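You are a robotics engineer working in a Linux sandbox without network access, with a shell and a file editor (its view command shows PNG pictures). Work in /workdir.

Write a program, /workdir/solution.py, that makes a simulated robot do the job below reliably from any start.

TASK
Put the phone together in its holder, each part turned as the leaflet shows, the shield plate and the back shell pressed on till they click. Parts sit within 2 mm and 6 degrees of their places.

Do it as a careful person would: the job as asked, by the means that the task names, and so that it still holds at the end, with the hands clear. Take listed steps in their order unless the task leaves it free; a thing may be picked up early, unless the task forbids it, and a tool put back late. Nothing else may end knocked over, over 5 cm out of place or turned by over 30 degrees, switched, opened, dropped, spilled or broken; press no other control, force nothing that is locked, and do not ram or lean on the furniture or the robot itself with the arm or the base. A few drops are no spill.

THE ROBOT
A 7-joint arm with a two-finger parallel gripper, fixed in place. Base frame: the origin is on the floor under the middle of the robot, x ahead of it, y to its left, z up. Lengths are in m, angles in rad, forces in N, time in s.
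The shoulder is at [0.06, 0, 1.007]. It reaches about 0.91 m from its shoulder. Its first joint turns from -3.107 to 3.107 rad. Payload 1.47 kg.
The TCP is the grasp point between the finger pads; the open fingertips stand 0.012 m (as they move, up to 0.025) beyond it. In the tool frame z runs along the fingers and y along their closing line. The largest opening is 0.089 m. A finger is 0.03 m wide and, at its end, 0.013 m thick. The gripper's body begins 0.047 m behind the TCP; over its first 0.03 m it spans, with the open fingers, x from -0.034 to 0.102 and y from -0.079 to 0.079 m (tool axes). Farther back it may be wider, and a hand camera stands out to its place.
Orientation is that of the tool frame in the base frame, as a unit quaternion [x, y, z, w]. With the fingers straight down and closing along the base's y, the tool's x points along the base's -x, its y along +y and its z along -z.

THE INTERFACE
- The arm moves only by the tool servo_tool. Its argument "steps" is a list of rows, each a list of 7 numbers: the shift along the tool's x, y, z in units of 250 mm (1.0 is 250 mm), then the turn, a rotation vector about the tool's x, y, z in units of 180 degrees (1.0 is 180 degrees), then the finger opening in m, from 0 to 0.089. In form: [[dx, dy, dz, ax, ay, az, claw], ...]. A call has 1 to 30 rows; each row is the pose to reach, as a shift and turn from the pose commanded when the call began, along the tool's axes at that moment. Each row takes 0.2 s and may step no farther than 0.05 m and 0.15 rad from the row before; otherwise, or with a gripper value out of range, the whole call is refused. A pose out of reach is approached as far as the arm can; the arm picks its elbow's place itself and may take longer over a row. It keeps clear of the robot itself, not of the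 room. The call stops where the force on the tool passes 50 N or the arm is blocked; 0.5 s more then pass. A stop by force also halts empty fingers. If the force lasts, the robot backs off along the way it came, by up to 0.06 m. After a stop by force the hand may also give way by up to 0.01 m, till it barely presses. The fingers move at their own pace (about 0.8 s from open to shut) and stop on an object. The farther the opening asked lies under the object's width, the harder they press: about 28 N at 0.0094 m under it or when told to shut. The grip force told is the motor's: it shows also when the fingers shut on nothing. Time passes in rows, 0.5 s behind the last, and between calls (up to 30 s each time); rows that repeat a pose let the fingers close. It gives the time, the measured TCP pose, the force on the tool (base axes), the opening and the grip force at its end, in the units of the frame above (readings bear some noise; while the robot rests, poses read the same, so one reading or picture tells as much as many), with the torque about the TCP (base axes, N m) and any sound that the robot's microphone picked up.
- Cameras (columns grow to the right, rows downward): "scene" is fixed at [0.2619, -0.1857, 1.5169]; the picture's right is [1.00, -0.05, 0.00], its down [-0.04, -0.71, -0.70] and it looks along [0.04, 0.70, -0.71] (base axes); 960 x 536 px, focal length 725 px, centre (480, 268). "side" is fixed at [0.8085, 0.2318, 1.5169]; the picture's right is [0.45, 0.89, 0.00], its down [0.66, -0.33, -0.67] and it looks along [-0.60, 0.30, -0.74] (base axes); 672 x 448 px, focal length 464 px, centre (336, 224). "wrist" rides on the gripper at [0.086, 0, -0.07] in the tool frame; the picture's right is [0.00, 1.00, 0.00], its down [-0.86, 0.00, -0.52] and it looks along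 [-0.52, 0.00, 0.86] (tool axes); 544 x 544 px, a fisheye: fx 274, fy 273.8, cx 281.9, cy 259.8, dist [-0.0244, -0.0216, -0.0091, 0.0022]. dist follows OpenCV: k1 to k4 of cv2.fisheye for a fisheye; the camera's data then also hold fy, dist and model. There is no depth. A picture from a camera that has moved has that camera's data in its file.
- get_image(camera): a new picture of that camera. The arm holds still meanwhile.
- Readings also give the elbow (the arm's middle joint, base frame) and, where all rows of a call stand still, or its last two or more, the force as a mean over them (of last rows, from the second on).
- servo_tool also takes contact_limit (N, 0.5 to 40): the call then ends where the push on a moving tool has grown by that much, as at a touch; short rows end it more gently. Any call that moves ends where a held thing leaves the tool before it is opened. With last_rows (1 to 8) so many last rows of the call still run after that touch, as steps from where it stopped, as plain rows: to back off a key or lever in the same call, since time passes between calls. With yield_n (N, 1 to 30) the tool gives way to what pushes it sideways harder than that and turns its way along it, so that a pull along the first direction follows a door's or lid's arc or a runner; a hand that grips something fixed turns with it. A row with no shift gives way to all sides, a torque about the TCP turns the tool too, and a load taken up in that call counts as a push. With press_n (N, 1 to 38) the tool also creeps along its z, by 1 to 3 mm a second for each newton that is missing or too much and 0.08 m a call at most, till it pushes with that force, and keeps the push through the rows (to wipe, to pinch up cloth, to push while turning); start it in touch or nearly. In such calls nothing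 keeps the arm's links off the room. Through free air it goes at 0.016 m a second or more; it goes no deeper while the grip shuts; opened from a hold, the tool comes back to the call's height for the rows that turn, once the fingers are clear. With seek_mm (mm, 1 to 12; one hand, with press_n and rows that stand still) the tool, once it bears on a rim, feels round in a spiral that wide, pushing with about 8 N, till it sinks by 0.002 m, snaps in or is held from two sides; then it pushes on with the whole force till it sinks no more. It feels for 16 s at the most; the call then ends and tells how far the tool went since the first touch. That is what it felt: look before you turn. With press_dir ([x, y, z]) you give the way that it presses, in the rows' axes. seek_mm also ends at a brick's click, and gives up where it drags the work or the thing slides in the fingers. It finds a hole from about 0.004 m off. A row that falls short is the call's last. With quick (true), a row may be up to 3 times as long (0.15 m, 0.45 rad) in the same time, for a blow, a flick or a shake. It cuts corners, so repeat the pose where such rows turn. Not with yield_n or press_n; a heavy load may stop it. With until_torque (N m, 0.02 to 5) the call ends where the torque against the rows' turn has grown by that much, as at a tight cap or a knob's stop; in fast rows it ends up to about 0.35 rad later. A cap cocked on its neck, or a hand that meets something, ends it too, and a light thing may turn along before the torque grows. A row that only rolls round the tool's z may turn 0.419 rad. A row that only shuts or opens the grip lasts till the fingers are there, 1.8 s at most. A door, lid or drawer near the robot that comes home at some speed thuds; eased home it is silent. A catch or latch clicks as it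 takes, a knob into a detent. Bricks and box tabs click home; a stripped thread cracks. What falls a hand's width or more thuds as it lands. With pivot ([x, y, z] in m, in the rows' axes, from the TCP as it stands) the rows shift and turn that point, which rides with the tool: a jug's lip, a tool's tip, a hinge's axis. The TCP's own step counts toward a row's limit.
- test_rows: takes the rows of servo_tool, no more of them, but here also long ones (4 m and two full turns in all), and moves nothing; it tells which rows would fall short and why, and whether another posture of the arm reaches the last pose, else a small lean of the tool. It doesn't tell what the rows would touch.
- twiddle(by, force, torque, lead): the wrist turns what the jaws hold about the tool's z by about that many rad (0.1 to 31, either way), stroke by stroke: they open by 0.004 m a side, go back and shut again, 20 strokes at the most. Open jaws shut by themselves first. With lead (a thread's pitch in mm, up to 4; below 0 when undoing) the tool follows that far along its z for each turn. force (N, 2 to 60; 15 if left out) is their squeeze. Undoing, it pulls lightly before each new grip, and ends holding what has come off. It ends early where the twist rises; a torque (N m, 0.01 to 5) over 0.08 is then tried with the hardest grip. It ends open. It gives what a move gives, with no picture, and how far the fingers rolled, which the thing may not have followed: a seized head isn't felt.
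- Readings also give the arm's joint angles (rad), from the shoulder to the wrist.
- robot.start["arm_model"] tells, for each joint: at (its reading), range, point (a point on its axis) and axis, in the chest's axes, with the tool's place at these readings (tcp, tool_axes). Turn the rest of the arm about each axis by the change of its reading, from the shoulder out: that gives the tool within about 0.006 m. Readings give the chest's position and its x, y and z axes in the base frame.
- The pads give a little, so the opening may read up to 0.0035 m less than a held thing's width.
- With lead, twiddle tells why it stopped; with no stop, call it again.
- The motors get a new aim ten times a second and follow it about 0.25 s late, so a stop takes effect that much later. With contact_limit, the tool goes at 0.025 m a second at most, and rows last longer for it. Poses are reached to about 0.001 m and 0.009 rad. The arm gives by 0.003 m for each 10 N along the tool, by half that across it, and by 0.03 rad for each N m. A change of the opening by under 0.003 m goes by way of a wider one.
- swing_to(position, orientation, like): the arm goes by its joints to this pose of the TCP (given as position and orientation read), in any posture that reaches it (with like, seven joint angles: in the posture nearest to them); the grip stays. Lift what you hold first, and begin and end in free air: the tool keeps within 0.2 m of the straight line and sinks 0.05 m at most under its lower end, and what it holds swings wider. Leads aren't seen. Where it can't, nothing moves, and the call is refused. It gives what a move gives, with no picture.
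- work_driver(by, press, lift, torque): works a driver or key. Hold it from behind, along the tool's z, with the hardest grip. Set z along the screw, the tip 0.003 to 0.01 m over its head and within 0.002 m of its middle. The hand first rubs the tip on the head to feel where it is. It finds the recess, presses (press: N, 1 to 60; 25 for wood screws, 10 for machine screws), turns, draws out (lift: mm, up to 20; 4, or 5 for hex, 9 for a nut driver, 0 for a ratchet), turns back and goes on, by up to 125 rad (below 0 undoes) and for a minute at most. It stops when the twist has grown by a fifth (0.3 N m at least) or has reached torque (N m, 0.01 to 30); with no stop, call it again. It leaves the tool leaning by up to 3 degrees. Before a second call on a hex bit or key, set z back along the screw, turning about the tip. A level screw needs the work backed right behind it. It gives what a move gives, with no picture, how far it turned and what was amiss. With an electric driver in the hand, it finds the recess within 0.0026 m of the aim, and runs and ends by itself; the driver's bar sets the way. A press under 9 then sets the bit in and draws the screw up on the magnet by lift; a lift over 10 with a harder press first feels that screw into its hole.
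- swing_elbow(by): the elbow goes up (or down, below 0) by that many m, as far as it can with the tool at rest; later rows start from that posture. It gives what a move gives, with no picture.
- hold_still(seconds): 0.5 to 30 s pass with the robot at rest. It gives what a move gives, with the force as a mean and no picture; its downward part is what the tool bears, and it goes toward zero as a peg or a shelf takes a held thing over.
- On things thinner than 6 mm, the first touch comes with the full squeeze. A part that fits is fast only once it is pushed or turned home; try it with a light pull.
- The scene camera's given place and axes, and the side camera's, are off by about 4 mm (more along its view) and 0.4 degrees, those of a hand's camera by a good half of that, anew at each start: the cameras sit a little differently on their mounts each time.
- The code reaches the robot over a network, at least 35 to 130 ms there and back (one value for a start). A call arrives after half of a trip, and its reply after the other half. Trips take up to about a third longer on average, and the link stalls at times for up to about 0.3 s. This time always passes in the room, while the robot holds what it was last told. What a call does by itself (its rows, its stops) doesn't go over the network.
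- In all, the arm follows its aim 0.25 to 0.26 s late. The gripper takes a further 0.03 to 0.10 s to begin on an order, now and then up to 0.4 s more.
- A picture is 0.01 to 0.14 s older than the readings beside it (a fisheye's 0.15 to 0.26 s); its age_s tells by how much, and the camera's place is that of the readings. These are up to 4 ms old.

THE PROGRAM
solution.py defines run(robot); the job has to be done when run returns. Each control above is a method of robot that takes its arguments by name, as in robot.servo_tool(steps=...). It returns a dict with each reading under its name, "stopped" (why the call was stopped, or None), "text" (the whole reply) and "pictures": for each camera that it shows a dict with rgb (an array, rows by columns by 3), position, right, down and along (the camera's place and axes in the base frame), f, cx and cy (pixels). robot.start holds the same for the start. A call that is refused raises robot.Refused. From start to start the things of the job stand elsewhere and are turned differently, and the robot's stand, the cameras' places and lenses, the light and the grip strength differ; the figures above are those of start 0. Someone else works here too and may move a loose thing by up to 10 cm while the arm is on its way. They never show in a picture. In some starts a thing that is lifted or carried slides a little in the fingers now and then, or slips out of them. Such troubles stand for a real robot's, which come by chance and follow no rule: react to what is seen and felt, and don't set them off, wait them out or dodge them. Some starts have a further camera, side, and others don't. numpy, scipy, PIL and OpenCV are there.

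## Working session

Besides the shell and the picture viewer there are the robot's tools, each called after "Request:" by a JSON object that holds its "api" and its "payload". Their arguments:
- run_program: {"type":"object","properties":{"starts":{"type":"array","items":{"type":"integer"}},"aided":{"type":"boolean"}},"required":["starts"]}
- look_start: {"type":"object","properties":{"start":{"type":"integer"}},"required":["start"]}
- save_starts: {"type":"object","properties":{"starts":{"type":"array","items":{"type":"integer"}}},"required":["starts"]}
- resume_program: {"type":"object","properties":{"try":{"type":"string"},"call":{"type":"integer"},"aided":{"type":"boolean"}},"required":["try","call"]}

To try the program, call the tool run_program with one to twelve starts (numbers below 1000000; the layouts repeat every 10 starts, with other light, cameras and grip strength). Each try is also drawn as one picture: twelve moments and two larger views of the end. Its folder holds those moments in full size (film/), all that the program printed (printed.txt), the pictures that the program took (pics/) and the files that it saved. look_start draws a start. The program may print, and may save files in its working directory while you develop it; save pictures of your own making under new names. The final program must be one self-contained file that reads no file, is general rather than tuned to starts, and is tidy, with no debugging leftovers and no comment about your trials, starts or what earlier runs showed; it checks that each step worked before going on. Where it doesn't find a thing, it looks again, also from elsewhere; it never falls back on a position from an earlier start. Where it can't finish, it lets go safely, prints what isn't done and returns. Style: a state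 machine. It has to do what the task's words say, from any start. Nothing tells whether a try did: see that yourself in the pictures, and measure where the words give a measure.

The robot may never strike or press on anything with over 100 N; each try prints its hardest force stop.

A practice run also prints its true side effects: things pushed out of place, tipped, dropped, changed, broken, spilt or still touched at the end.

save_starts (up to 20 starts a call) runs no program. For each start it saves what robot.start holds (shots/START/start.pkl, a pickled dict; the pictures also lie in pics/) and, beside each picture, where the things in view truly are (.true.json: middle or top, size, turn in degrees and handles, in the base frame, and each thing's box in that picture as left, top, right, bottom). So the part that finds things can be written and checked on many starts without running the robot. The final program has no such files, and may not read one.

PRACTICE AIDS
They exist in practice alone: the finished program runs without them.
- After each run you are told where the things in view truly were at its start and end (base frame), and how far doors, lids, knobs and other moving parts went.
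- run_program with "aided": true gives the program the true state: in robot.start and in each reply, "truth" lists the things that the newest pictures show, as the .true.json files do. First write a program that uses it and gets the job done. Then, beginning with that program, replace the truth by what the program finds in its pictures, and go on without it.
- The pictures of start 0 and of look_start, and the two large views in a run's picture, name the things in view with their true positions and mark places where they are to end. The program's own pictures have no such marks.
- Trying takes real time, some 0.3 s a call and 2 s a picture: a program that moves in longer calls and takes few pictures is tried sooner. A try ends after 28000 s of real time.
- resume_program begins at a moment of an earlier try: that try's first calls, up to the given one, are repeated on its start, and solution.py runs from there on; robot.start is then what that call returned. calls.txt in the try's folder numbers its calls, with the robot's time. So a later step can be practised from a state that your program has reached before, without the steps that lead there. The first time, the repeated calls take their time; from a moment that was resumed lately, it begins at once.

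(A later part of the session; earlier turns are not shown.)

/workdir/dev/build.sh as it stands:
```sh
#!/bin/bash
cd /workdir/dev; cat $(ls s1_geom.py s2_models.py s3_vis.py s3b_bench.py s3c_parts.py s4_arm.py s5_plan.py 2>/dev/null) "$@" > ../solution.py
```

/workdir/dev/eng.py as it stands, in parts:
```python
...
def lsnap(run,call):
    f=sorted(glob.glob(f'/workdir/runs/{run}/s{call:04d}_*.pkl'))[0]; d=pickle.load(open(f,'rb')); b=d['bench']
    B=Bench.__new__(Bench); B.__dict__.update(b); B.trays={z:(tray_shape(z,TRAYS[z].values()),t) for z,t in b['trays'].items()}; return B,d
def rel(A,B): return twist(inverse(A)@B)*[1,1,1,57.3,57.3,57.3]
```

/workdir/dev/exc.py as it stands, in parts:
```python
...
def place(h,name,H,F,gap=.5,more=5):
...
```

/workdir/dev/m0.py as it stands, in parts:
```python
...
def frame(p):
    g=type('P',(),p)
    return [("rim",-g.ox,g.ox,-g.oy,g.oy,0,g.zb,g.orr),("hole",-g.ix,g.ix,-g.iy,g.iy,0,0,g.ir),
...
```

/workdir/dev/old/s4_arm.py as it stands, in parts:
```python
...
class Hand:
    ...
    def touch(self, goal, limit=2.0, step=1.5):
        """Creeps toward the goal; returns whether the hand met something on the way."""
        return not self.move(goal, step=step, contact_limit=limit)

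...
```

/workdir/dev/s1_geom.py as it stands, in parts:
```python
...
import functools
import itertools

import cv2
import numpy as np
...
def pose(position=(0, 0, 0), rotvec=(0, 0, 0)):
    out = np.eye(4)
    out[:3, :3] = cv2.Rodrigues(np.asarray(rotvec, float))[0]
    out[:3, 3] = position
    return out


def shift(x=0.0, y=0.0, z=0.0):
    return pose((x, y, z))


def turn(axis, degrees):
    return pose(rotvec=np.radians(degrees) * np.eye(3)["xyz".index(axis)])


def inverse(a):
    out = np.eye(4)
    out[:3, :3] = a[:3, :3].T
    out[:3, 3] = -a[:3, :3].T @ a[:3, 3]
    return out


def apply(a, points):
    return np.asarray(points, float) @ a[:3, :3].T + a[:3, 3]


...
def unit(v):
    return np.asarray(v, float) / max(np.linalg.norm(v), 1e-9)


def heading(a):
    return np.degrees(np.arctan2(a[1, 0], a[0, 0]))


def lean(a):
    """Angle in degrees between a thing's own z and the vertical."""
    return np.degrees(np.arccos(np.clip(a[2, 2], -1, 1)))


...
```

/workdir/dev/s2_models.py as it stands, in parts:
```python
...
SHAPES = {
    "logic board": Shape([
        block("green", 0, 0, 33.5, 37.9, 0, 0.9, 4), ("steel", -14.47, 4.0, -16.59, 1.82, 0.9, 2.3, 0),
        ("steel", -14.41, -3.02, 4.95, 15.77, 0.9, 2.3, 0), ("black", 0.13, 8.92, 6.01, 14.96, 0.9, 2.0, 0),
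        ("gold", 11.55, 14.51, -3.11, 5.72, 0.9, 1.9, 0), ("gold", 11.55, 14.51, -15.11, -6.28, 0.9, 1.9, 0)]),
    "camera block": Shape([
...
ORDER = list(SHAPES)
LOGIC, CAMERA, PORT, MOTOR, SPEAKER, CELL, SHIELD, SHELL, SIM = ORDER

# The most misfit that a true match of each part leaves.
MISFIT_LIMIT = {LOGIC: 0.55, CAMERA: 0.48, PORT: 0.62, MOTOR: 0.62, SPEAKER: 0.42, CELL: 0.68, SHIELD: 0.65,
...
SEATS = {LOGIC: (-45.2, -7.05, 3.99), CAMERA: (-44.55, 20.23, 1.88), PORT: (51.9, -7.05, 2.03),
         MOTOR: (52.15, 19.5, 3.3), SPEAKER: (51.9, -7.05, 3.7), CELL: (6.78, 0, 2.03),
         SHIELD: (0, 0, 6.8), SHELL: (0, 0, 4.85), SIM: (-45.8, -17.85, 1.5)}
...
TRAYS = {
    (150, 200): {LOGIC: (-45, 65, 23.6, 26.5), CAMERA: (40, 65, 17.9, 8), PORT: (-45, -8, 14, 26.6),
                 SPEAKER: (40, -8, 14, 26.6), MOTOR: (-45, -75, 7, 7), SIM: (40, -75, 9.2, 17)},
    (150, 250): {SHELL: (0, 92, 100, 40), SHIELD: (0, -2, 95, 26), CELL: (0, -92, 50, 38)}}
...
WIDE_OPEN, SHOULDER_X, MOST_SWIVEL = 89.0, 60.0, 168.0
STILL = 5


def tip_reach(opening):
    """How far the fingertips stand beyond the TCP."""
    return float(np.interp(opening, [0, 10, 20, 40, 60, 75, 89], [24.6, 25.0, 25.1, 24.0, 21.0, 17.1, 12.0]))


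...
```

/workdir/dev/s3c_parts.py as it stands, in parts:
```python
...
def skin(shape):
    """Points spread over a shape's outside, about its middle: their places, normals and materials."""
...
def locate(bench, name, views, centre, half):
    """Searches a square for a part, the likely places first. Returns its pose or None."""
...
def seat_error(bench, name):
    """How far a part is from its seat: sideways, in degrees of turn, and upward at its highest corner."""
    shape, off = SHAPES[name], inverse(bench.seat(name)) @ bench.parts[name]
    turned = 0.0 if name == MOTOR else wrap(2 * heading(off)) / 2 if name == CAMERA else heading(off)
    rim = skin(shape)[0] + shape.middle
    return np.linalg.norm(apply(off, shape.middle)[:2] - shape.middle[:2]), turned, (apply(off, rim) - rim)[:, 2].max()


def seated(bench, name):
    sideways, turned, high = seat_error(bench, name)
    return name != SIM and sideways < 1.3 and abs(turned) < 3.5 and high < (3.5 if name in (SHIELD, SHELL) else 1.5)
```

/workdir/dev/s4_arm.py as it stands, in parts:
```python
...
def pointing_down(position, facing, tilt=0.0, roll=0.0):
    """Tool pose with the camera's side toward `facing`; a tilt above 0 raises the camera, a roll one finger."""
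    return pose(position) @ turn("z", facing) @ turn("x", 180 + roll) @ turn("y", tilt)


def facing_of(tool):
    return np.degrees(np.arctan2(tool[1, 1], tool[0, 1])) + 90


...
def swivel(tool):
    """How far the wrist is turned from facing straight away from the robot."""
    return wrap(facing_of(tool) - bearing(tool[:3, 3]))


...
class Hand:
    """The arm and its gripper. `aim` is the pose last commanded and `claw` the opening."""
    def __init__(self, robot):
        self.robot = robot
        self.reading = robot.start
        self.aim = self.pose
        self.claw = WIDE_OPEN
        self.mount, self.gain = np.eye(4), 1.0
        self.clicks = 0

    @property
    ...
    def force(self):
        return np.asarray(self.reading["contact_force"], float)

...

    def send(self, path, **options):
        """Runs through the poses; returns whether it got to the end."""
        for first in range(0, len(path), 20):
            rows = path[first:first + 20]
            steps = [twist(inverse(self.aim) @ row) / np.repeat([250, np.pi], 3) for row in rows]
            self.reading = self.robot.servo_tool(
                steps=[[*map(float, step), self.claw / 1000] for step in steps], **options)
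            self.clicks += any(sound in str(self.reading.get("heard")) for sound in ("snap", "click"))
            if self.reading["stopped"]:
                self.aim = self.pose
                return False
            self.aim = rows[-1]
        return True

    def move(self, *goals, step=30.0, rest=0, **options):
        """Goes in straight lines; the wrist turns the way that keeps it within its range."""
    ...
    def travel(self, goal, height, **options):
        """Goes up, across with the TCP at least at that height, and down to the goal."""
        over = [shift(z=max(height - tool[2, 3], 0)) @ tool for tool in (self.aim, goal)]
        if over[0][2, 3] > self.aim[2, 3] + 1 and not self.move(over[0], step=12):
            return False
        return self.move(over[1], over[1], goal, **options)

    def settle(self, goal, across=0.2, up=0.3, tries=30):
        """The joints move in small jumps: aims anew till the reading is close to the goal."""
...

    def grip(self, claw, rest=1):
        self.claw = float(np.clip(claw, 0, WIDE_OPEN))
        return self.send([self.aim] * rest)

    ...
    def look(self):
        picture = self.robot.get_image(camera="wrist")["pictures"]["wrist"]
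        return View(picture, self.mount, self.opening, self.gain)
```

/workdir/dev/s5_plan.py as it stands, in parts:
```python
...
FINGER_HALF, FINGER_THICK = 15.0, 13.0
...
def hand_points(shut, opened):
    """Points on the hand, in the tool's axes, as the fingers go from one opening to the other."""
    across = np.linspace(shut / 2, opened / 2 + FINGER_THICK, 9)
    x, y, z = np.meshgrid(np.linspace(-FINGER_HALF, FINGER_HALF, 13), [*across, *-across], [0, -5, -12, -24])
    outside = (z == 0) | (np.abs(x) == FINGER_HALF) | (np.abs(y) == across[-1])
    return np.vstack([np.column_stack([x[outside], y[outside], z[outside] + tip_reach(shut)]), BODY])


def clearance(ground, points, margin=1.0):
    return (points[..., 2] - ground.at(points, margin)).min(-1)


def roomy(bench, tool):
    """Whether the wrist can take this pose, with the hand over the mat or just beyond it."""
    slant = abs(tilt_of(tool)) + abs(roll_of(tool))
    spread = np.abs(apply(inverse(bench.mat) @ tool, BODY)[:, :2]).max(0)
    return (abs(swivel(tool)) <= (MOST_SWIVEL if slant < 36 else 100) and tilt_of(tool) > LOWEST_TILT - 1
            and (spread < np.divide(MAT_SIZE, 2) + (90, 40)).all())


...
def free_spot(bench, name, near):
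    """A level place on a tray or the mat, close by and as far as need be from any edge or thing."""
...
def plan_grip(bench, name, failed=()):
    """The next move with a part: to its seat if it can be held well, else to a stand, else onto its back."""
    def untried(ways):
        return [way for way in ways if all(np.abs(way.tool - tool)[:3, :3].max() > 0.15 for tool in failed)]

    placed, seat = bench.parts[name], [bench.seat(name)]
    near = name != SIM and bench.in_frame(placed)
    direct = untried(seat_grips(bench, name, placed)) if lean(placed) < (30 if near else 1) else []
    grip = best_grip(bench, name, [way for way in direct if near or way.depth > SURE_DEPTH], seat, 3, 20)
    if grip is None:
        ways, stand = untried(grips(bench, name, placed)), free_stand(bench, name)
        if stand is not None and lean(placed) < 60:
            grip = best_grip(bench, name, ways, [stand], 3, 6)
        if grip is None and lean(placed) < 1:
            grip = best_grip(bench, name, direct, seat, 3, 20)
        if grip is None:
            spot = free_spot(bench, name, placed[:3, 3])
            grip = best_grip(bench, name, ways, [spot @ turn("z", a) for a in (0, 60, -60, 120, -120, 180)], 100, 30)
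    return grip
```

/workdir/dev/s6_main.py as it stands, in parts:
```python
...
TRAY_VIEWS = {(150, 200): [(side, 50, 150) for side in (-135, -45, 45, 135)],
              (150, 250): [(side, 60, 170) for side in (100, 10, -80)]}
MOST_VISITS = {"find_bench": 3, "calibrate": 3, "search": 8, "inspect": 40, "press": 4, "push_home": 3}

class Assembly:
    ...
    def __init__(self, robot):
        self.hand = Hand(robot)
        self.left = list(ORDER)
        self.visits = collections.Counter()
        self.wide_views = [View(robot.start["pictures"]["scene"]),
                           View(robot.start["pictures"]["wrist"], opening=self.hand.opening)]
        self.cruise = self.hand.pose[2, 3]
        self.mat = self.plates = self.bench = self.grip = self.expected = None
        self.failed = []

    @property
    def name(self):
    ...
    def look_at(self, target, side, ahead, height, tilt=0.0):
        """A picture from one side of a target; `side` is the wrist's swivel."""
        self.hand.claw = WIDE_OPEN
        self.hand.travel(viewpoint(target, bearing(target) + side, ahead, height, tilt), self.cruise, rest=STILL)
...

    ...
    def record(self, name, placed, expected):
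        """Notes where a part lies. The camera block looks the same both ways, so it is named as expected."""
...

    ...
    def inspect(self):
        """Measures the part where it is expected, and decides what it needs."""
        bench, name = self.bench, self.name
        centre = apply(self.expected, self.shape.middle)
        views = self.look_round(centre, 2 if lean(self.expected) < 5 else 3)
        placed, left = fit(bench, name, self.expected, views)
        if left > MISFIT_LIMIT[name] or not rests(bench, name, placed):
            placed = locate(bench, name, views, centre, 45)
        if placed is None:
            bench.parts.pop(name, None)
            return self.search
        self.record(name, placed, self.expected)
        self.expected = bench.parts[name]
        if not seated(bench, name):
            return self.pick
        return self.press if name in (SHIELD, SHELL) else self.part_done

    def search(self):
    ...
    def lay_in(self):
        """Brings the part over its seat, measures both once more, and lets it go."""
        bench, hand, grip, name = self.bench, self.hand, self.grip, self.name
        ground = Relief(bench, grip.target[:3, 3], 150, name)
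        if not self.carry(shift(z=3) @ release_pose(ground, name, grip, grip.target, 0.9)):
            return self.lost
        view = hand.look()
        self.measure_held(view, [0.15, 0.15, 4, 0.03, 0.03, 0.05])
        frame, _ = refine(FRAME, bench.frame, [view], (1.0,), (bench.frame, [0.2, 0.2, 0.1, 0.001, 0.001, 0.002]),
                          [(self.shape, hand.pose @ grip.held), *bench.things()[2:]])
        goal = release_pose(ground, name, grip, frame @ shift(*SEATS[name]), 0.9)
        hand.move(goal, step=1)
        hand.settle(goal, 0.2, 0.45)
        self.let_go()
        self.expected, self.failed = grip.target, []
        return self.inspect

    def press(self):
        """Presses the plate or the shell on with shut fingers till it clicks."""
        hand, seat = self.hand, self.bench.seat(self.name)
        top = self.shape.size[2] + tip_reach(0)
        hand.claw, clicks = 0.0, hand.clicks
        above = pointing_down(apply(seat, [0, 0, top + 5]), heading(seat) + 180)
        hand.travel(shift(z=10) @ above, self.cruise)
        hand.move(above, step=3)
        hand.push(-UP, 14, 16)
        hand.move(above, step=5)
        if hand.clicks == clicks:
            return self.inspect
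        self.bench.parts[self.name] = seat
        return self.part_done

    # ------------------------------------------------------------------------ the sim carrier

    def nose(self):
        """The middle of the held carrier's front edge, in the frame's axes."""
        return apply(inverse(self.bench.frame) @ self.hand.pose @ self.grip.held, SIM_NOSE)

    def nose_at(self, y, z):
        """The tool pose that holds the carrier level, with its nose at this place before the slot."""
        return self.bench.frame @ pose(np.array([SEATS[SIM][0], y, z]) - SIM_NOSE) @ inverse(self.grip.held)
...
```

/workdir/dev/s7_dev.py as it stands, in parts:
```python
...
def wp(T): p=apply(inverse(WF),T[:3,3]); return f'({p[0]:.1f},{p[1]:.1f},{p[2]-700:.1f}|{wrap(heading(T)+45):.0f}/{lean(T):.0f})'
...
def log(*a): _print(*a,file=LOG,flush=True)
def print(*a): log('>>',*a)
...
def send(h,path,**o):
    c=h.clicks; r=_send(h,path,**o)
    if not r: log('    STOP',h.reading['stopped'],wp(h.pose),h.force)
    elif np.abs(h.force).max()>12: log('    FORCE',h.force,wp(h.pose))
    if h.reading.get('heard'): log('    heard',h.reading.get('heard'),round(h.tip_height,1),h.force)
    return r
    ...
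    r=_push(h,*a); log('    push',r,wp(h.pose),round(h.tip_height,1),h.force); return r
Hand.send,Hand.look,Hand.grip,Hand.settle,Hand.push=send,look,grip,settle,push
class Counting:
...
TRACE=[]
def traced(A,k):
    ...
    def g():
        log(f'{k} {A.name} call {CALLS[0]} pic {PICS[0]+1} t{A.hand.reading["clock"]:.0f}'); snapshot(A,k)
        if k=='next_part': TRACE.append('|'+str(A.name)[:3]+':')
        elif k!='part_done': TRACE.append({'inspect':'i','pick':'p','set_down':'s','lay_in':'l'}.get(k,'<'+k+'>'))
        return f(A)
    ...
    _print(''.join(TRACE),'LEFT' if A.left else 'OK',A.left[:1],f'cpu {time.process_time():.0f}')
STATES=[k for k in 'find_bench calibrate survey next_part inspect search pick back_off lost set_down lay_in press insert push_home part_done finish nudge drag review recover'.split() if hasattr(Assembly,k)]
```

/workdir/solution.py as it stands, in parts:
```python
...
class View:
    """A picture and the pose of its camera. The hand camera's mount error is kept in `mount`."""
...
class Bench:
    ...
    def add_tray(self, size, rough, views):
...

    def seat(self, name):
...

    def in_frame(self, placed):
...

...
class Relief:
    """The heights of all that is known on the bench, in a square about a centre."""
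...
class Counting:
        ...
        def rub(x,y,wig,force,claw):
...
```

```bash
cd /workdir/runs && grep -E "pop|snap|click|thud|crack" 020_start42/printed.txt 028_start*/printed.txt 028_start*/log.txt 031_start42/log.txt | cut -c1-260; echo; cat 033_start42/log.txt | cut -c1-150; grep -c . 033_start42/calls.txt; tail -100 033_start42/calls.txt | awk '{printf "%s:%s:%s ",$1,$2,substr($4,1,2)}'
```

```text
020_start42/printed.txt:    0.5 7.88 2.0 ['heard: snap'] {'heard': 'snap'}
020_start42/printed.txt:    -1.5 9.08 5.0 ['heard: snap'] {'heard': 'snap'}
028_start100/printed.txt:    log(f'{k} {A.name} call {CALLS[0]} pic {PICS[0]+1} t{A.hand.reading["clock"]:.0f}'); snapshot(A,k)
028_start100/printed.txt:  File "solution.py", line 1582, in snapshot
028_start42/printed.txt:    log(f'{k} {A.name} call {CALLS[0]} pic {PICS[0]+1} t{A.hand.reading["clock"]:.0f}'); snapshot(A,k)
028_start42/printed.txt:  File "solution.py", line 1582, in snapshot
028_start100/log.txt:    log(f'{k} {A.name} call {CALLS[0]} pic {PICS[0]+1} t{A.hand.reading["clock"]:.0f}'); snapshot(A,k)
028_start100/log.txt:  File "solution.py", line 1582, in snapshot
028_start42/log.txt:    log(f'{k} {A.name} call {CALLS[0]} pic {PICS[0]+1} t{A.hand.reading["clock"]:.0f}'); snapshot(A,k)
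028_start42/log.txt:  File "solution.py", line 1582, in snapshot
031_start42/log.txt:    heard snap 776.9 [-0.4  1.2  3. ]

    FORCE [-2.5 -4.2 15.7] (0.4,-0.2,102.2|-180/180)
    FORCE [-3.1 -2.7 14. ] (-0.1,0.3,102.2|-180/180)
    heard pop 778.4 [ 0.3  1.2 -0.2]
    heard snap 777.0 [-2.  -3.2 10.9]
    FORCE [-2.9 -7.4 15.1] (0.7,-0.1,101.4|180/180)
    FORCE [-2.7 -5.4 13.9] (0.6,-0.1,101.4|180/180)
    FORCE [-2.2 -5.3 13.2] (0.5,-0.1,101.4|180/180)
509
410:635.9:se 411:638.4:se 412:638.5:ge 413:643.2:se 414:645.6:se 415:643.7:ge 416:643.8:ge 417:644.0:ge 418:648.6:se 419:650.0:se 420:651.2:se 421:652.7:se 422:653.9:se 423:655.1:se 424:656.3:se 425:657.5:se 426:658.7:se 427:659.9:se 428:661.7:se 429:664.3:ho 430:665.5:se 431:666.5:se 432:668.2:se 433:669.5:se 434:670.9:se 435:672.1:se 436:673.3:se 437:674.5:se 438:675.6:se 439:676.9:se 440:678.1:se 441:679.9:se 442:682.5:ho 443:683.7:se 444:684.7:se 445:686.1:se 446:687.3:se 447:688.7:se 448:689.9:se 449:691.1:se 450:692.4:se 451:693.6:se 452:694.8:se 453:696.0:se 454:697.8:se 455:700.4:ho 456:701.6:se 457:702.6:se 458:703.8:se 459:705.0:se 460:706.4:se 461:708.2:se 462:710.8:ho 463:712.0:se 464:713.0:se 465:714.2:se 466:715.4:se 467:716.8:se 468:718.6:se 469:721.3:ho 470:722.5:se 471:723.5:se 472:724.7:se 473:725.9:se 474:727.3:se 475:729.1:se 476:731.7:ho 477:732.9:se 478:734.1:se 479:735.3:se 480:736.3:se 481:737.5:se 482:738.7:se 483:740.1:se 484:742.0:se 485:744.5:ho 486:745.7:se 487:746.9:se 488:748.1:se 489:749.4:se 490:750.6:se 491:751.8:se 492:752.8:se 493:754.0:se 494:755.2:se 495:756.6:se 496:758.5:se 497:761.1:ho 498:762.5:se 499:763.7:se 500:764.9:se 501:766.2:se 502:767.4:se 503:768.5:se 504:769.8:se 505:771.0:se 506:772.2:se 507:773.4:se 508:774.6:se 509:775.6:se 
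```

```bash
cd /workdir/runs && for r in 030 031 032; do echo == $r; cat ${r}_start42/log.txt | cut -c1-110; done; grep -B12 -A6 "snap" 020_start42/printed.txt | cut -c1-120 | head -60
```

```text
== 030
    settle True [ 0.27 -0.11 -0.18 -0.11  0.04  0.  ] [ 0.  -0.7  0.1] 1s
    fit 2 (-0.4,-2.4,77.2|1/0) q0.40 [-0.23 -2.09  0.98 -0.1   0.03  0.59]
    settle False [-0.72 -0.11 -0.08 -0.11  0.04 -0.21] [ 0.2 -0.2  0. ] 7s
    heard snap 776.5 [0.3 0.2 1.7]
    FORCE [-1.9 -4.1 13.2] (0.2,0.2,100.6|-180/180)
    FORCE [-1.5 -2.7 12.3] (0.2,0.2,100.7|-180/180)
    heard pop 789.0 [-0.1 -0.1 -0.9]
    fit 2 (-0.8,-0.2,76.1|-0/1) q0.48 [-0.66  0.11 -0.1  -1.06  0.65 -0.39]
== 031
    settle False [ 0.27  0.46  0.02 -0.51 -0.04  0.41] [ 1.1 -0.1 -0.1] 6s
    heard snap 776.9 [-0.4  1.2  3. ]
    fit 2 (-0.2,-2.8,76.5|1/1) q0.43 [-0.05 -2.44  0.25 -1.45  0.26  0.76]
    settle False [-1.36 -0.33 -0.48  0.32 -0.13  0.  ] [ 0.2  0.7 -0.6] 6s
    FORCE [-0.6 -3.9 12.4] (-0.0,0.7,101.0|-180/180)
    FORCE [-1.  -3.8 12.7] (-0.0,1.0,101.0|-180/180)
    fit 2 (-0.7,-1.8,76.0|1/2) q0.43 [-0.56 -1.47 -0.2  -2.    0.11  0.61]
    settle False [-0.37  0.24 -0.18 -0.38  0.28  0.  ] [ 0.1  0.3 -0.4] 6s
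    fit 2 (-0.7,-1.8,76.3|1/2) q0.44 [-0.58 -1.48  0.13 -1.92  0.41  0.74]
    settle False [ 0.13  0.29 -0.48 -0.27  0.24  0.  ] [-0.3  0.4  0. ] 6s
    settle True [ 0.16 -0.29  0.32  0.11 -0.04  0.  ] [-0.3  0.4 -0.4] 1s
    fit 2 (-0.8,-1.2,76.2|1/1) q0.46 [-0.61 -0.91  0.01 -1.14  0.27  0.65]
    settle False [ 0.55  0.18  0.22 -0.11  0.04  0.26] [0.7 0.2 0.3] 7s
    fit 2 (-0.3,-1.5,76.2|1/2) q0.44 [-0.16 -1.23 -0.   -1.87  0.37  0.61]
== 032
    heard snap 776.6 [-0.5 -2.3  2.6]
    fit 2 (-0.8,0.1,76.1|0/2) q0.51 [-0.67  0.45 -0.11 -1.86  0.44 -0.11]
    heard pop 778.1 [-0.2  0.   0.4]
    heard snap 776.3 [-1.3 -0.1  1.4]
    fit 2 (-0.3,-0.3,76.2|-0/2) q0.51 [-0.12 -0.02 -0.   -1.43  0.47 -0.42]
    FORCE [ -4.7 -10.9  25.9] (0.0,0.6,100.5|180/180)
    FORCE [-2.7 -8.8 15.8] (-0.0,0.7,100.6|180/180)
    fit 2 (-0.8,0.2,76.2|-0/2) q0.54 [-0.62  0.53  0.02 -1.95  0.49 -0.45]
    2.5 9.58 0.4 [] {}
    1.5 8.88 1.3 [] {}
    0.5 7.88 2.0 ['heard: snap'] {'heard': 'snap'}
    -0.5 7.58 3.0 [] {}
    -1.5 7.58 5.6 [] {}
    -2.5 7.48 7.0 [] {}
    -3.5 7.48 8.5 [] {}
    -4.5 7.38 10.0 [] {}
    -5.5 7.38 11.8 [] {}
    -6.5 7.38 13.8 [] {}
shell at [211.55  57.27 753.51  -1.93  -0.2    0.02] [1.04]
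 lifted 381.5 60.0 27.1 [ 0.17  0.51 -0.46 -0.98  0.14  0.21] [0.72] ['mean force: [0.04, -0.14, -0.19]']
 hover: hand [-0.82 -0.37  0.14  1.66 -0.25 -0.62] [0.87] frame [ 0.04  0.09  0.01 -0.    0.    0.02] [0.4]
 release at [-0.2  -0.04  9.02  0.47 -0.2  -0.01] True 12 [-0.2 -1.3  5.5]
 released [ 0.1  -0.24 -0.18  0.04  0.11  0.01] ['mean force: [-0.02, 0.05, 0.34]']
 RESULT shell [ 0.16  0.01  0.74  1.81 -0.08 -0.97] [1.]
    2.5 11.08 0.2 [] {}
    1.5 10.98 0.8 [] {}
    0.5 10.38 0.9 [] {}
    -0.5 10.18 2.0 [] {}
    -1.5 9.08 5.0 ['heard: snap'] {'heard': 'snap'}
    -2.5 8.98 5.8 [] {}
    -3.5 8.88 8.1 [] {}
    -4.5 8.88 10.7 [] {}
    -5.5 8.78 13.8 [] {}
    -6.5 8.68 14.9 [] {}
    -7.5 8.68 15.4 [] {}
```

```bash
cd /workdir/dev
python3 - <<'EOF'
import re
def sub(f,a,b,n=1):
    s=open(f).read(); assert s.count(a)>=1,(f,a); open(f,'w').write(s.replace(a,b,n))
sub('s4_arm.py','        self.clicks = 0\n','        self.sounds = []\n')
sub('s4_arm.py','''            self.clicks += any(sound in str(self.reading.get("heard")) for sound in ("snap", "click"))
''','''            self._listen(self.reading)
''')
sub('s4_arm.py','''    def send(self, path, **options):''','''    def _listen(self, reply):
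        """Notes each catch that takes as True, and each one that lets go as False."""
        self.sounds += [sound != "pop" for sound in re.findall("snap|click|pop", str(reply.get("heard")))]

    def send(self, path, **options):''')
sub('s4_arm.py','''        picture = self.robot.get_image(camera="wrist")["pictures"]["wrist"]
        return View(picture, self.mount, self.opening, self.gain)''','''        reply = self.robot.get_image(camera="wrist")
        self._listen(reply)
        return View(reply["pictures"]["wrist"], self.mount, self.opening, self.gain)''')
sub('s4_arm.py','''    def grip(self, claw, rest=1):''','''    def rub(self, force, *goals):
        """Slides through the goals, or stands still, while it presses down with that force."""
        done = self.move(*goals, step=0.7, rest=3, press_n=force) if goals else self.send([self.aim] * 6, press_n=force)
        self.aim = shift(z=self.pose[2, 3] - SPRING * self.force[2] - self.aim[2, 3]) @ self.aim
        return done

    def grip(self, claw, rest=1):''')
sub('s4_arm.py','STILL = 5\n','STILL, SPRING = 5, 0.3\n')
sub('s1_geom.py','import itertools\n','import itertools\nimport re\n')
sub('s2_models.py','LOGIC, CAMERA, PORT, MOTOR, SPEAKER, CELL, SHIELD, SHELL, SIM = ORDER\n','LOGIC, CAMERA, PORT, MOTOR, SPEAKER, CELL, SHIELD, SHELL, SIM = ORDER\nCLIPPED = SHIELD, SHELL\n')
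sub('s3c_parts.py','''    return name != SIM and sideways < 1.3 and abs(turned) < 3.5 and high < (3.5 if name in (SHIELD, SHELL) else 1.5)''',
'''    if name in CLIPPED:
        return sideways < 1.1 and abs(turned) < 1.0 and high < 2.6
    return name != SIM and sideways < 1.3 and abs(turned) < 3.5 and high < 1.5''')
s=open('s5_plan.py').read().rstrip('\n')+'''


def slide(about, way, degrees=0.0):
    """A level move: a turn about a point and a shift."""
    return shift(*(about + way)[:2]) @ turn("z", degrees) @ shift(*-about[:2])


def touch_pose(bench, name, way):
    """Where the shut fingers rest on the part alone and can take it along that way; None if nowhere."""
    shape = SHAPES[name]
    middle = apply(bench.parts[name], shape.middle)
    ground = Relief(bench, middle, 150, name)
    points = apply(bench.parts[name], skin(shape)[0] + shape.middle)
    grid = np.array([(x, y, 0.0) for x in range(-26, 27, 2) for y in range(-26, 27, 2)])
    best, most = None, -0.8
    for quarter in range(4):
        tool = pointing_down(middle, heading(bench.frame) + 90 * quarter)
        local = apply(inverse(tool), points)[None] - grid[:, None]
        under = (np.abs(local[..., :2]) < (FINGER_HALF - 2, FINGER_THICK - 2)).all(-1)
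        shifts = grid @ tool[:3, :3].T
        shifts[:, 2] = np.where(under, points[:, 2], 0).max(1) + tip_reach(0) - middle[2]
        hand = apply(tool, hand_points(0, 0))[None] + shifts[:, None]
        room = np.min([clearance(ground, hand + share * way * [1, 1, 0], 2) for share in np.linspace(0, 1, 5)], 0)
        worth = np.minimum(room, 1.5) - 0.02 * np.linalg.norm(grid, axis=1) - 0.1 * (swivel(tool) / 170) ** 2
        if worth.max() > most and roomy(bench, tool):
            best, most = pose(shifts[np.argmax(worth)]) @ tool, worth.max()
    return best


'''
open('s5_plan.py','w').write(s)

m=open('s6_main.py').read()
a=m.index('    def press(self):'); b=m.index('    # ------------------------------------------------------------------------ the sim carrier')
m=m[:a]+'''    def touch(self, tool):
        """Sets the shut fingers down lightly at a pose."""
        hand = self.hand
        hand.claw = 0.0
        return (hand.travel(shift(z=12) @ tool, self.cruise) and hand.move(shift(z=2.5) @ tool, step=3, rest=1)
                and hand.rub(LIGHT_PRESS))

    def lift_off(self):
        self.hand.move(shift(z=4) @ self.hand.aim, step=1)
        self.hand.move(shift(z=12) @ self.hand.aim, step=4)

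    def nudge(self):
        """Slides a part that rides on an edge of its seat till it drops in, and presses it on if it has catches."""
        bench, hand, name = self.bench, self.hand, self.name
        self.nudges += 1
        middle = apply(bench.parts[name], self.shape.middle)
        way, turned = apply(bench.seat(name), self.shape.middle) - middle, -seat_error(bench, name)[1]
        tool = touch_pose(bench, name, way)
        if tool is None:
            return self.pick
        heard = len(hand.sounds)
        if self.touch(tool):
            start, sign = hand.aim, (-1) ** self.nudges

            def at(offset, degrees=0.0):
                return shift(z=hand.aim[2, 3] - start[2, 3]) @ slide(middle, way + offset, turned + degrees) @ start

            def wiggle(size):
                return [at(bench.frame[:3, :3] @ [sign * size * x, sign * size * y, 0], degrees) for x, y, degrees in WIGGLE]

            if name in CLIPPED:
                hand.rub(LIGHT_PRESS, at(0))
                hand.rub(FIRM_PRESS, *wiggle(2.0))
                hand.rub(HARD_PRESS)
            else:
                hand.rub(LIGHT_PRESS, at(1.2 * unit(way * [1, 1, 0])), *wiggle(1.3))
        self.lift_off()
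        self.clicked = any(hand.sounds[self.heard:]) and all(hand.sounds[heard:][-1:])
        self.expected = bench.seat(name) @ shift(z=0.5)
        return self.inspect

    def shove(self):
        """Drags a part that can't be taken where it lies a little toward open ground."""
        bench, name = self.bench, self.name
        middle = apply(bench.parts[name], self.shape.middle)
        free = bench.seat(name) if bench.in_frame(bench.parts[name]) else free_spot(bench, name, middle)
        self.failed, self.nudges = [], 0
        for aside in (0, 45, -45, 90, -90, 135, -135, 180):
            way = apply(turn("z", aside), (free[:3, 3] - middle) * [1, 1, 0])
            way = unit(way) * min(np.linalg.norm(way), 14)
            tool = touch_pose(bench, name, way)
            if tool is not None:
                if self.touch(tool):
                    self.hand.rub(LIGHT_PRESS, pose(way) @ self.hand.aim)
                self.lift_off()
                self.expected = pose(way) @ bench.parts[name]
                break
        return self.inspect

'''+m[b:]
m=m.replace('''        if not seated(bench, name):
            return self.pick
        return self.press if name in (SHIELD, SHELL) else self.part_done
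''','''        if seated(bench, name) and (self.clicked or name not in CLIPPED):
            return self.part_done
        sideways, turned, _ = seat_error(bench, name)
        near = name != SIM and sideways < 8 and abs(turned) < 15 and lean(placed) < 45
        return self.nudge if near and self.nudges < (5 if name in CLIPPED else 3) else self.pick
''')
m=m.replace('''        self.failed = []
        self.expected = self.bench.parts.get(''','''        self.failed, self.nudges = [], 0
        self.heard, self.clicked = len(self.hand.sounds), False
        self.expected = self.bench.parts.get(''')
m=m.replace('''        self.failed = []

    @property''','''        self.failed, self.nudges = [], 0
        self.heard, self.clicked = 0, False

    @property''')
m=m.replace('''        if grip is None:
            return self.finish
        hand.claw = WIDE_OPEN''','''        if grip is None:
            return self.shove
        hand.claw, self.nudges = WIDE_OPEN, 0''')
m=m.replace('''"inspect": 40, "press": 4, "push_home": 3}''','''"inspect": 50, "shove": 6, "push_home": 3}
LIGHT_PRESS, FIRM_PRESS, HARD_PRESS = 2.5, 6.0, 10.0
# Shifts along and across the frame, and turns in degrees. It ends off the middle, so that a part
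# that hasn't dropped in is seen to be out of place.
WIGGLE = [(0, 1, 0), (0, -1, 0), (0, 0, 0), (1, 0, 0), (-1, 0, 0), (0, 0, 0), (0, 0, 1.2), (0, 0, -1.2), (0.7, 0.7, 0)]''')
m=m.replace('''grip, grip.target, 0.9)):''','''grip, grip.target, RELEASE_GAP)):''').replace('''shift(*SEATS[name]), 0.9)''','''shift(*SEATS[name]), RELEASE_GAP)''').replace('hand.settle(goal, 0.2, 0.45)','hand.settle(goal, 0.2, 0.8)')
m=m.replace('LIGHT_PRESS, FIRM_PRESS','RELEASE_GAP = 1.6\nLIGHT_PRESS, FIRM_PRESS',1)
open('s6_main.py','w').write(m)
sub('s7_dev.py','c=h.clicks; r=_send','r=_send')
sub('s7_dev.py',"'lay_in':'l'}","'lay_in':'l','nudge':'n'}")
sub('s7_dev.py',"nudge drag review","nudge shove review")
sub('s7_dev.py',"Hand.send,Hand.look,Hand.grip,Hand.settle,Hand.push=send","_rub=Hand.rub\ndef rub(h,*a):\n    r=_rub(h,*a); log('    rub',a[0],r,wp(h.pose),round(h.tip_height,1),h.force); return r\nHand.rub=rub\nHand.send,Hand.look,Hand.grip,Hand.settle,Hand.push=send")
sub('s7_dev.py',"    if h.reading.get('heard'): log(","    if h.reading.get('heard'): TRACE.append('*'+str(h.reading['heard']).replace('snap','S').replace('pop','P')); log(")
EOF
cat > x2.py <<'EOF'
import random
def hook(A):
    A.left[:]=[CELL,SHIELD,SHELL]
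    def survey():
        size=(150,250); c=A.plates[size][:3,3]; views=[A.look_at(c,*w) for w in TRAY_VIEWS[size]]
        A.bench.add_tray(size,A.plates[size],views); A.bench.add_tray((150,200),A.plates[(150,200)],A.wide_views[2:])
        for name in TRAYS[size]:
            p=locate(A.bench,name,views,c,130)
            if p is not None: A.record(name,p,A.bench.stands[name])
        return A.next_part
    A.survey=survey
    R=random.Random(); lg=A.let_go; done=set()
    def let_go():
        if A.bench.in_frame(A.grip.target) and A.name not in done:
            done.add(A.name); e=(R.uniform(-2,2),R.uniform(-2,2),R.uniform(-2,2)); log('ERR',e)
            A.hand.move(shift(z=1)@slide(A.grip.target[:3,3],np.array([*e[:2],0]),e[2])@A.hand.aim,step=1,rest=2)
        lg()
    A.let_go=let_go
EOF
./build.sh s6_main.py s7_dev.py x2.py; python3 -m pyflakes ../solution.py 2>/dev/null | head; python3 -c "import ast;ast.parse(open('/workdir/solution.py').read())"; grep -n "def move" -A14 s4_arm.py | head -20
```

```text
82:    def move(self, *goals, step=30.0, rest=0, **options):
83-        """Goes in straight lines; the wrist turns the way that keeps it within its range."""
84-        def state(tool):
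85-            return np.array([*tool[:3, 3], swivel(tool), tilt_of(tool), roll_of(tool)])
86-
87-        path, start = [], state(self.aim)
88-        for goal in map(state, goals):
89-            change = goal - start
90-            swing = change[3] + wrap(bearing(goal) - bearing(start))
91-            count = int(max(np.linalg.norm(change[:3]) / step, np.linalg.norm([swing, *change[4:]]) / 6.0)) + 1
92-            for *position, turned, tilt, roll in np.linspace(start, goal, count + 1)[1:]:
93-                path.append(pointing_down(position, turned + bearing(position), tilt, roll))
94-            start = goal
95-        return self.send(path + path[-1:] * rest, **options)
96-
Traceback (most recent call last):
  File "<stdin>", line 24, in <module>
  File "<stdin>", line 3, in sub
AssertionError: ('s4_arm.py', 'STILL = 5\n')
```

```bash
cd /workdir/dev && cat > ed.py <<'EOF'
def sub(f,a,b,n=1):
    s=open(f).read(); assert s.count(a)>=1,(f,a); open(f,'w').write(s.replace(a,b,n))
def between(f,a,b,new):
    s=open(f).read(); i=s.index(a); j=s.index(b,i) if b else len(s); open(f,'w').write(s[:i]+new+s[j:])
EOF
python3 - <<'EOF'
from ed import *
sub('s2_models.py','STILL = 5\n','STILL, SPRING = 5, 0.3\n')
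sub('s1_geom.py','import itertools\n','import itertools\nimport re\n')
sub('s2_models.py','LOGIC, CAMERA, PORT, MOTOR, SPEAKER, CELL, SHIELD, SHELL, SIM = ORDER\n','LOGIC, CAMERA, PORT, MOTOR, SPEAKER, CELL, SHIELD, SHELL, SIM = ORDER\nCLIPPED = SHIELD, SHELL\n')
sub('s3c_parts.py','''    return name != SIM and sideways < 1.3 and abs(turned) < 3.5 and high < (3.5 if name in (SHIELD, SHELL) else 1.5)''',
'''    if name in CLIPPED:
        return sideways < 1.1 and abs(turned) < 1.0 and high < 2.6
    return name != SIM and sideways < 1.3 and abs(turned) < 3.5 and high < 1.5''')
s=open('s5_plan.py').read().rstrip('\n')+'''


def slide(about, way, degrees=0.0):
    """A level move: a turn about a point and a shift."""
    return shift(*(about + way)[:2]) @ turn("z", degrees) @ shift(*-about[:2])


def touch_pose(bench, name, way):
    """Where the shut fingers rest on the part alone and can take it along that way; None if nowhere."""
    shape = SHAPES[name]
    middle = apply(bench.parts[name], shape.middle)
    ground = Relief(bench, middle, 150, name)
    points = apply(bench.parts[name], skin(shape)[0] + shape.middle)
    grid = np.array([(x, y, 0.0) for x in range(-26, 27, 2) for y in range(-26, 27, 2)])
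    best, most = None, -0.8
    for quarter in range(4):
        tool = pointing_down(middle, heading(bench.frame) + 90 * quarter)
        local = apply(inverse(tool), points)[None] - grid[:, None]
        under = (np.abs(local[..., :2]) < (FINGER_HALF - 2, FINGER_THICK - 2)).all(-1)
        shifts = grid @ tool[:3, :3].T
        shifts[:, 2] = np.where(under, points[:, 2], 0).max(1) + tip_reach(0) - middle[2]
        hand = apply(tool, hand_points(0, 0))[None] + shifts[:, None]
        room = np.min([clearance(ground, hand + share * way * [1, 1, 0], 2) for share in np.linspace(0, 1, 5)], 0)
        worth = np.minimum(room, 1.5) - 0.02 * np.linalg.norm(grid, axis=1) - 0.1 * (swivel(tool) / 170) ** 2
        if worth.max() > most and roomy(bench, tool):
            best, most = pose(shifts[np.argmax(worth)]) @ tool, worth.max()
    return best


'''
open('s5_plan.py','w').write(s)
M='s6_main.py'
between(M,'    def press(self):','    # ------------------------------------------------------------------------ the sim carrier','''    def touch(self, tool):
        """Sets the shut fingers down lightly at a pose."""
        hand = self.hand
        hand.claw = 0.0
        return (hand.travel(shift(z=12) @ tool, self.cruise) and hand.move(shift(z=2.5) @ tool, step=3, rest=1)
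                and hand.rub(LIGHT_PRESS))

    def lift_off(self):
        self.hand.move(shift(z=4) @ self.hand.aim, step=1)
        self.hand.move(shift(z=12) @ self.hand.aim, step=4)

    def nudge(self):
        """Slides a part that rides on an edge of its seat till it drops in, and presses it on if it has catches."""
        bench, hand, name = self.bench, self.hand, self.name
        self.nudges += 1
        middle = apply(bench.parts[name], self.shape.middle)
        way, turned = apply(bench.seat(name), self.shape.middle) - middle, -seat_error(bench, name)[1]
        tool = touch_pose(bench, name, way)
        if tool is None:
            return self.pick
        heard = len(hand.sounds)
        if self.touch(tool):
            start, sign = hand.aim, (-1) ** self.nudges

            def at(offset, degrees=0.0):
                return shift(z=hand.aim[2, 3] - start[2, 3]) @ slide(middle, way + offset, turned + degrees) @ start

            def wiggle(size):
                return [at(bench.frame[:3, :3] @ [sign * size * x, sign * size * y, 0], degrees) for x, y, degrees in WIGGLE]

            if name in CLIPPED:
                hand.rub(LIGHT_PRESS, at(0))
                hand.rub(FIRM_PRESS, *wiggle(2.0))
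                hand.rub(HARD_PRESS)
            else:
                hand.rub(LIGHT_PRESS, at(1.2 * unit(way * [1, 1, 0])), *wiggle(1.3))
        self.lift_off()
        self.clicked = any(hand.sounds[self.heard:]) and all(hand.sounds[heard:][-1:])
        self.expected = bench.seat(name) @ shift(z=0.5)
        return self.inspect

    def shove(self):
        """Drags a part that can't be taken where it lies a little toward open ground."""
        bench, name = self.bench, self.name
        middle = apply(bench.parts[name], self.shape.middle)
        free = bench.seat(name) if bench.in_frame(bench.parts[name]) else free_spot(bench, name, middle)
        self.failed, self.nudges = [], 0
        for aside in (0, 45, -45, 90, -90, 135, -135, 180):
            way = apply(turn("z", aside), (free[:3, 3] - middle) * [1, 1, 0])
            way = unit(way) * min(np.linalg.norm(way), 14)
            tool = touch_pose(bench, name, way)
            if tool is not None:
                if self.touch(tool):
                    self.hand.rub(LIGHT_PRESS, pose(way) @ self.hand.aim)
                self.lift_off()
                self.expected = pose(way) @ bench.parts[name]
                break
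        return self.inspect

''')
sub(M,'''        if not seated(bench, name):
            return self.pick
        return self.press if name in (SHIELD, SHELL) else self.part_done
''','''        if seated(bench, name) and (self.clicked or name not in CLIPPED):
            return self.part_done
        sideways, turned, _ = seat_error(bench, name)
        near = name != SIM and sideways < 8 and abs(turned) < 15 and lean(placed) < 45
        return self.nudge if near and self.nudges < (5 if name in CLIPPED else 3) else self.pick
''')
sub(M,'''        self.failed = []
        self.expected = self.bench.parts.get(''','''        self.failed, self.nudges = [], 0
        self.heard, self.clicked = len(self.hand.sounds), False
        self.expected = self.bench.parts.get(''')
sub(M,'''        self.failed = []

    @property''','''        self.failed, self.nudges = [], 0
        self.heard, self.clicked = 0, False

    @property''')
sub(M,'''        if grip is None:
            return self.finish
        hand.claw = WIDE_OPEN''','''        if grip is None:
            return self.shove
        hand.claw, self.nudges = WIDE_OPEN, 0''')
sub(M,'''"inspect": 40, "press": 4, "push_home": 3}''','''"inspect": 50, "shove": 6, "push_home": 3}
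RELEASE_GAP = 1.6
LIGHT_PRESS, FIRM_PRESS, HARD_PRESS = 2.5, 6.0, 10.0
# Shifts along and across the frame, and turns in degrees. It ends off the middle, so that a part
# that hasn't dropped in is seen to be out of place.
WIGGLE = [(0, 1, 0), (0, -1, 0), (0, 0, 0), (1, 0, 0), (-1, 0, 0), (0, 0, 0), (0, 0, 1.2), (0, 0, -1.2), (0.7, 0.7, 0)]''')
sub(M,'''grip, grip.target, 0.9)):''','''grip, grip.target, RELEASE_GAP)):''');sub(M,'''shift(*SEATS[name]), 0.9)''','''shift(*SEATS[name]), RELEASE_GAP)''');sub(M,'hand.settle(goal, 0.2, 0.45)','hand.settle(goal, 0.2, 0.8)')
sub('s7_dev.py','c=h.clicks; r=_send','r=_send')
sub('s7_dev.py',"'lay_in':'l'}","'lay_in':'l','nudge':'n'}")
sub('s7_dev.py',"nudge drag review","nudge shove review")
sub('s7_dev.py',"Hand.send,Hand.look,Hand.grip,Hand.settle,Hand.push=send","_rub=Hand.rub\ndef rub(h,*a):\n    r=_rub(h,*a); log('    rub',a[0],r,wp(h.pose),round(h.tip_height,1),h.force); return r\nHand.rub=rub\nHand.send,Hand.look,Hand.grip,Hand.settle,Hand.push=send")
sub('s7_dev.py',"    if h.reading.get('heard'): log(","    if h.reading.get('heard'): TRACE.append('*'+str(h.reading['heard']).replace('snap','S').replace('pop','P')); log(")
EOF
./build.sh s6_main.py s7_dev.py x2.py; export OMP_NUM_THREADS=1; cat > t19.py <<'EOF'
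from eng import *
B,d=lsnap('029_start100',434); n=SPEAKER
import time; t=time.time()
mid=apply(B.parts[n],SHAPES[n].middle); way=apply(B.seat(n),SHAPES[n].middle)-mid
T=touch_pose(B,n,way); print(way,rel(B.seat(n),B.parts[n]),T is not None and (apply(inverse(B.frame)@T,[0,0,24.6]),facing_of(T)+45),time.time()-t)
B,d=lsnap('029_start42',415); n=SHIELD
mid=apply(B.parts[n],SHAPES[n].middle); way=apply(B.seat(n),SHAPES[n].middle)-mid
T=touch_pose(B,n,way); print(way,rel(B.seat(n),B.parts[n]),T is not None and (apply(inverse(B.frame)@T,[0,0,24.6]),facing_of(T)+45),time.time()-t)
EOF
python3 t19.py
```

```text
[ 0.96 -0.88 -1.85] [-1.47 -0.05  1.86 -0.11  7.71 -6.  ] (array([50.6 , -7.11,  9.23]), np.float64(90.05698948706623)) 0.7094480991363525
[ 0.36 -0.41 -1.86] [-0.54  0.03  1.86 -1.1  -0.11  0.91] (array([-0.54,  0.04,  9.78]), np.float64(90.2288026804049)) 1.3649992942810059
```

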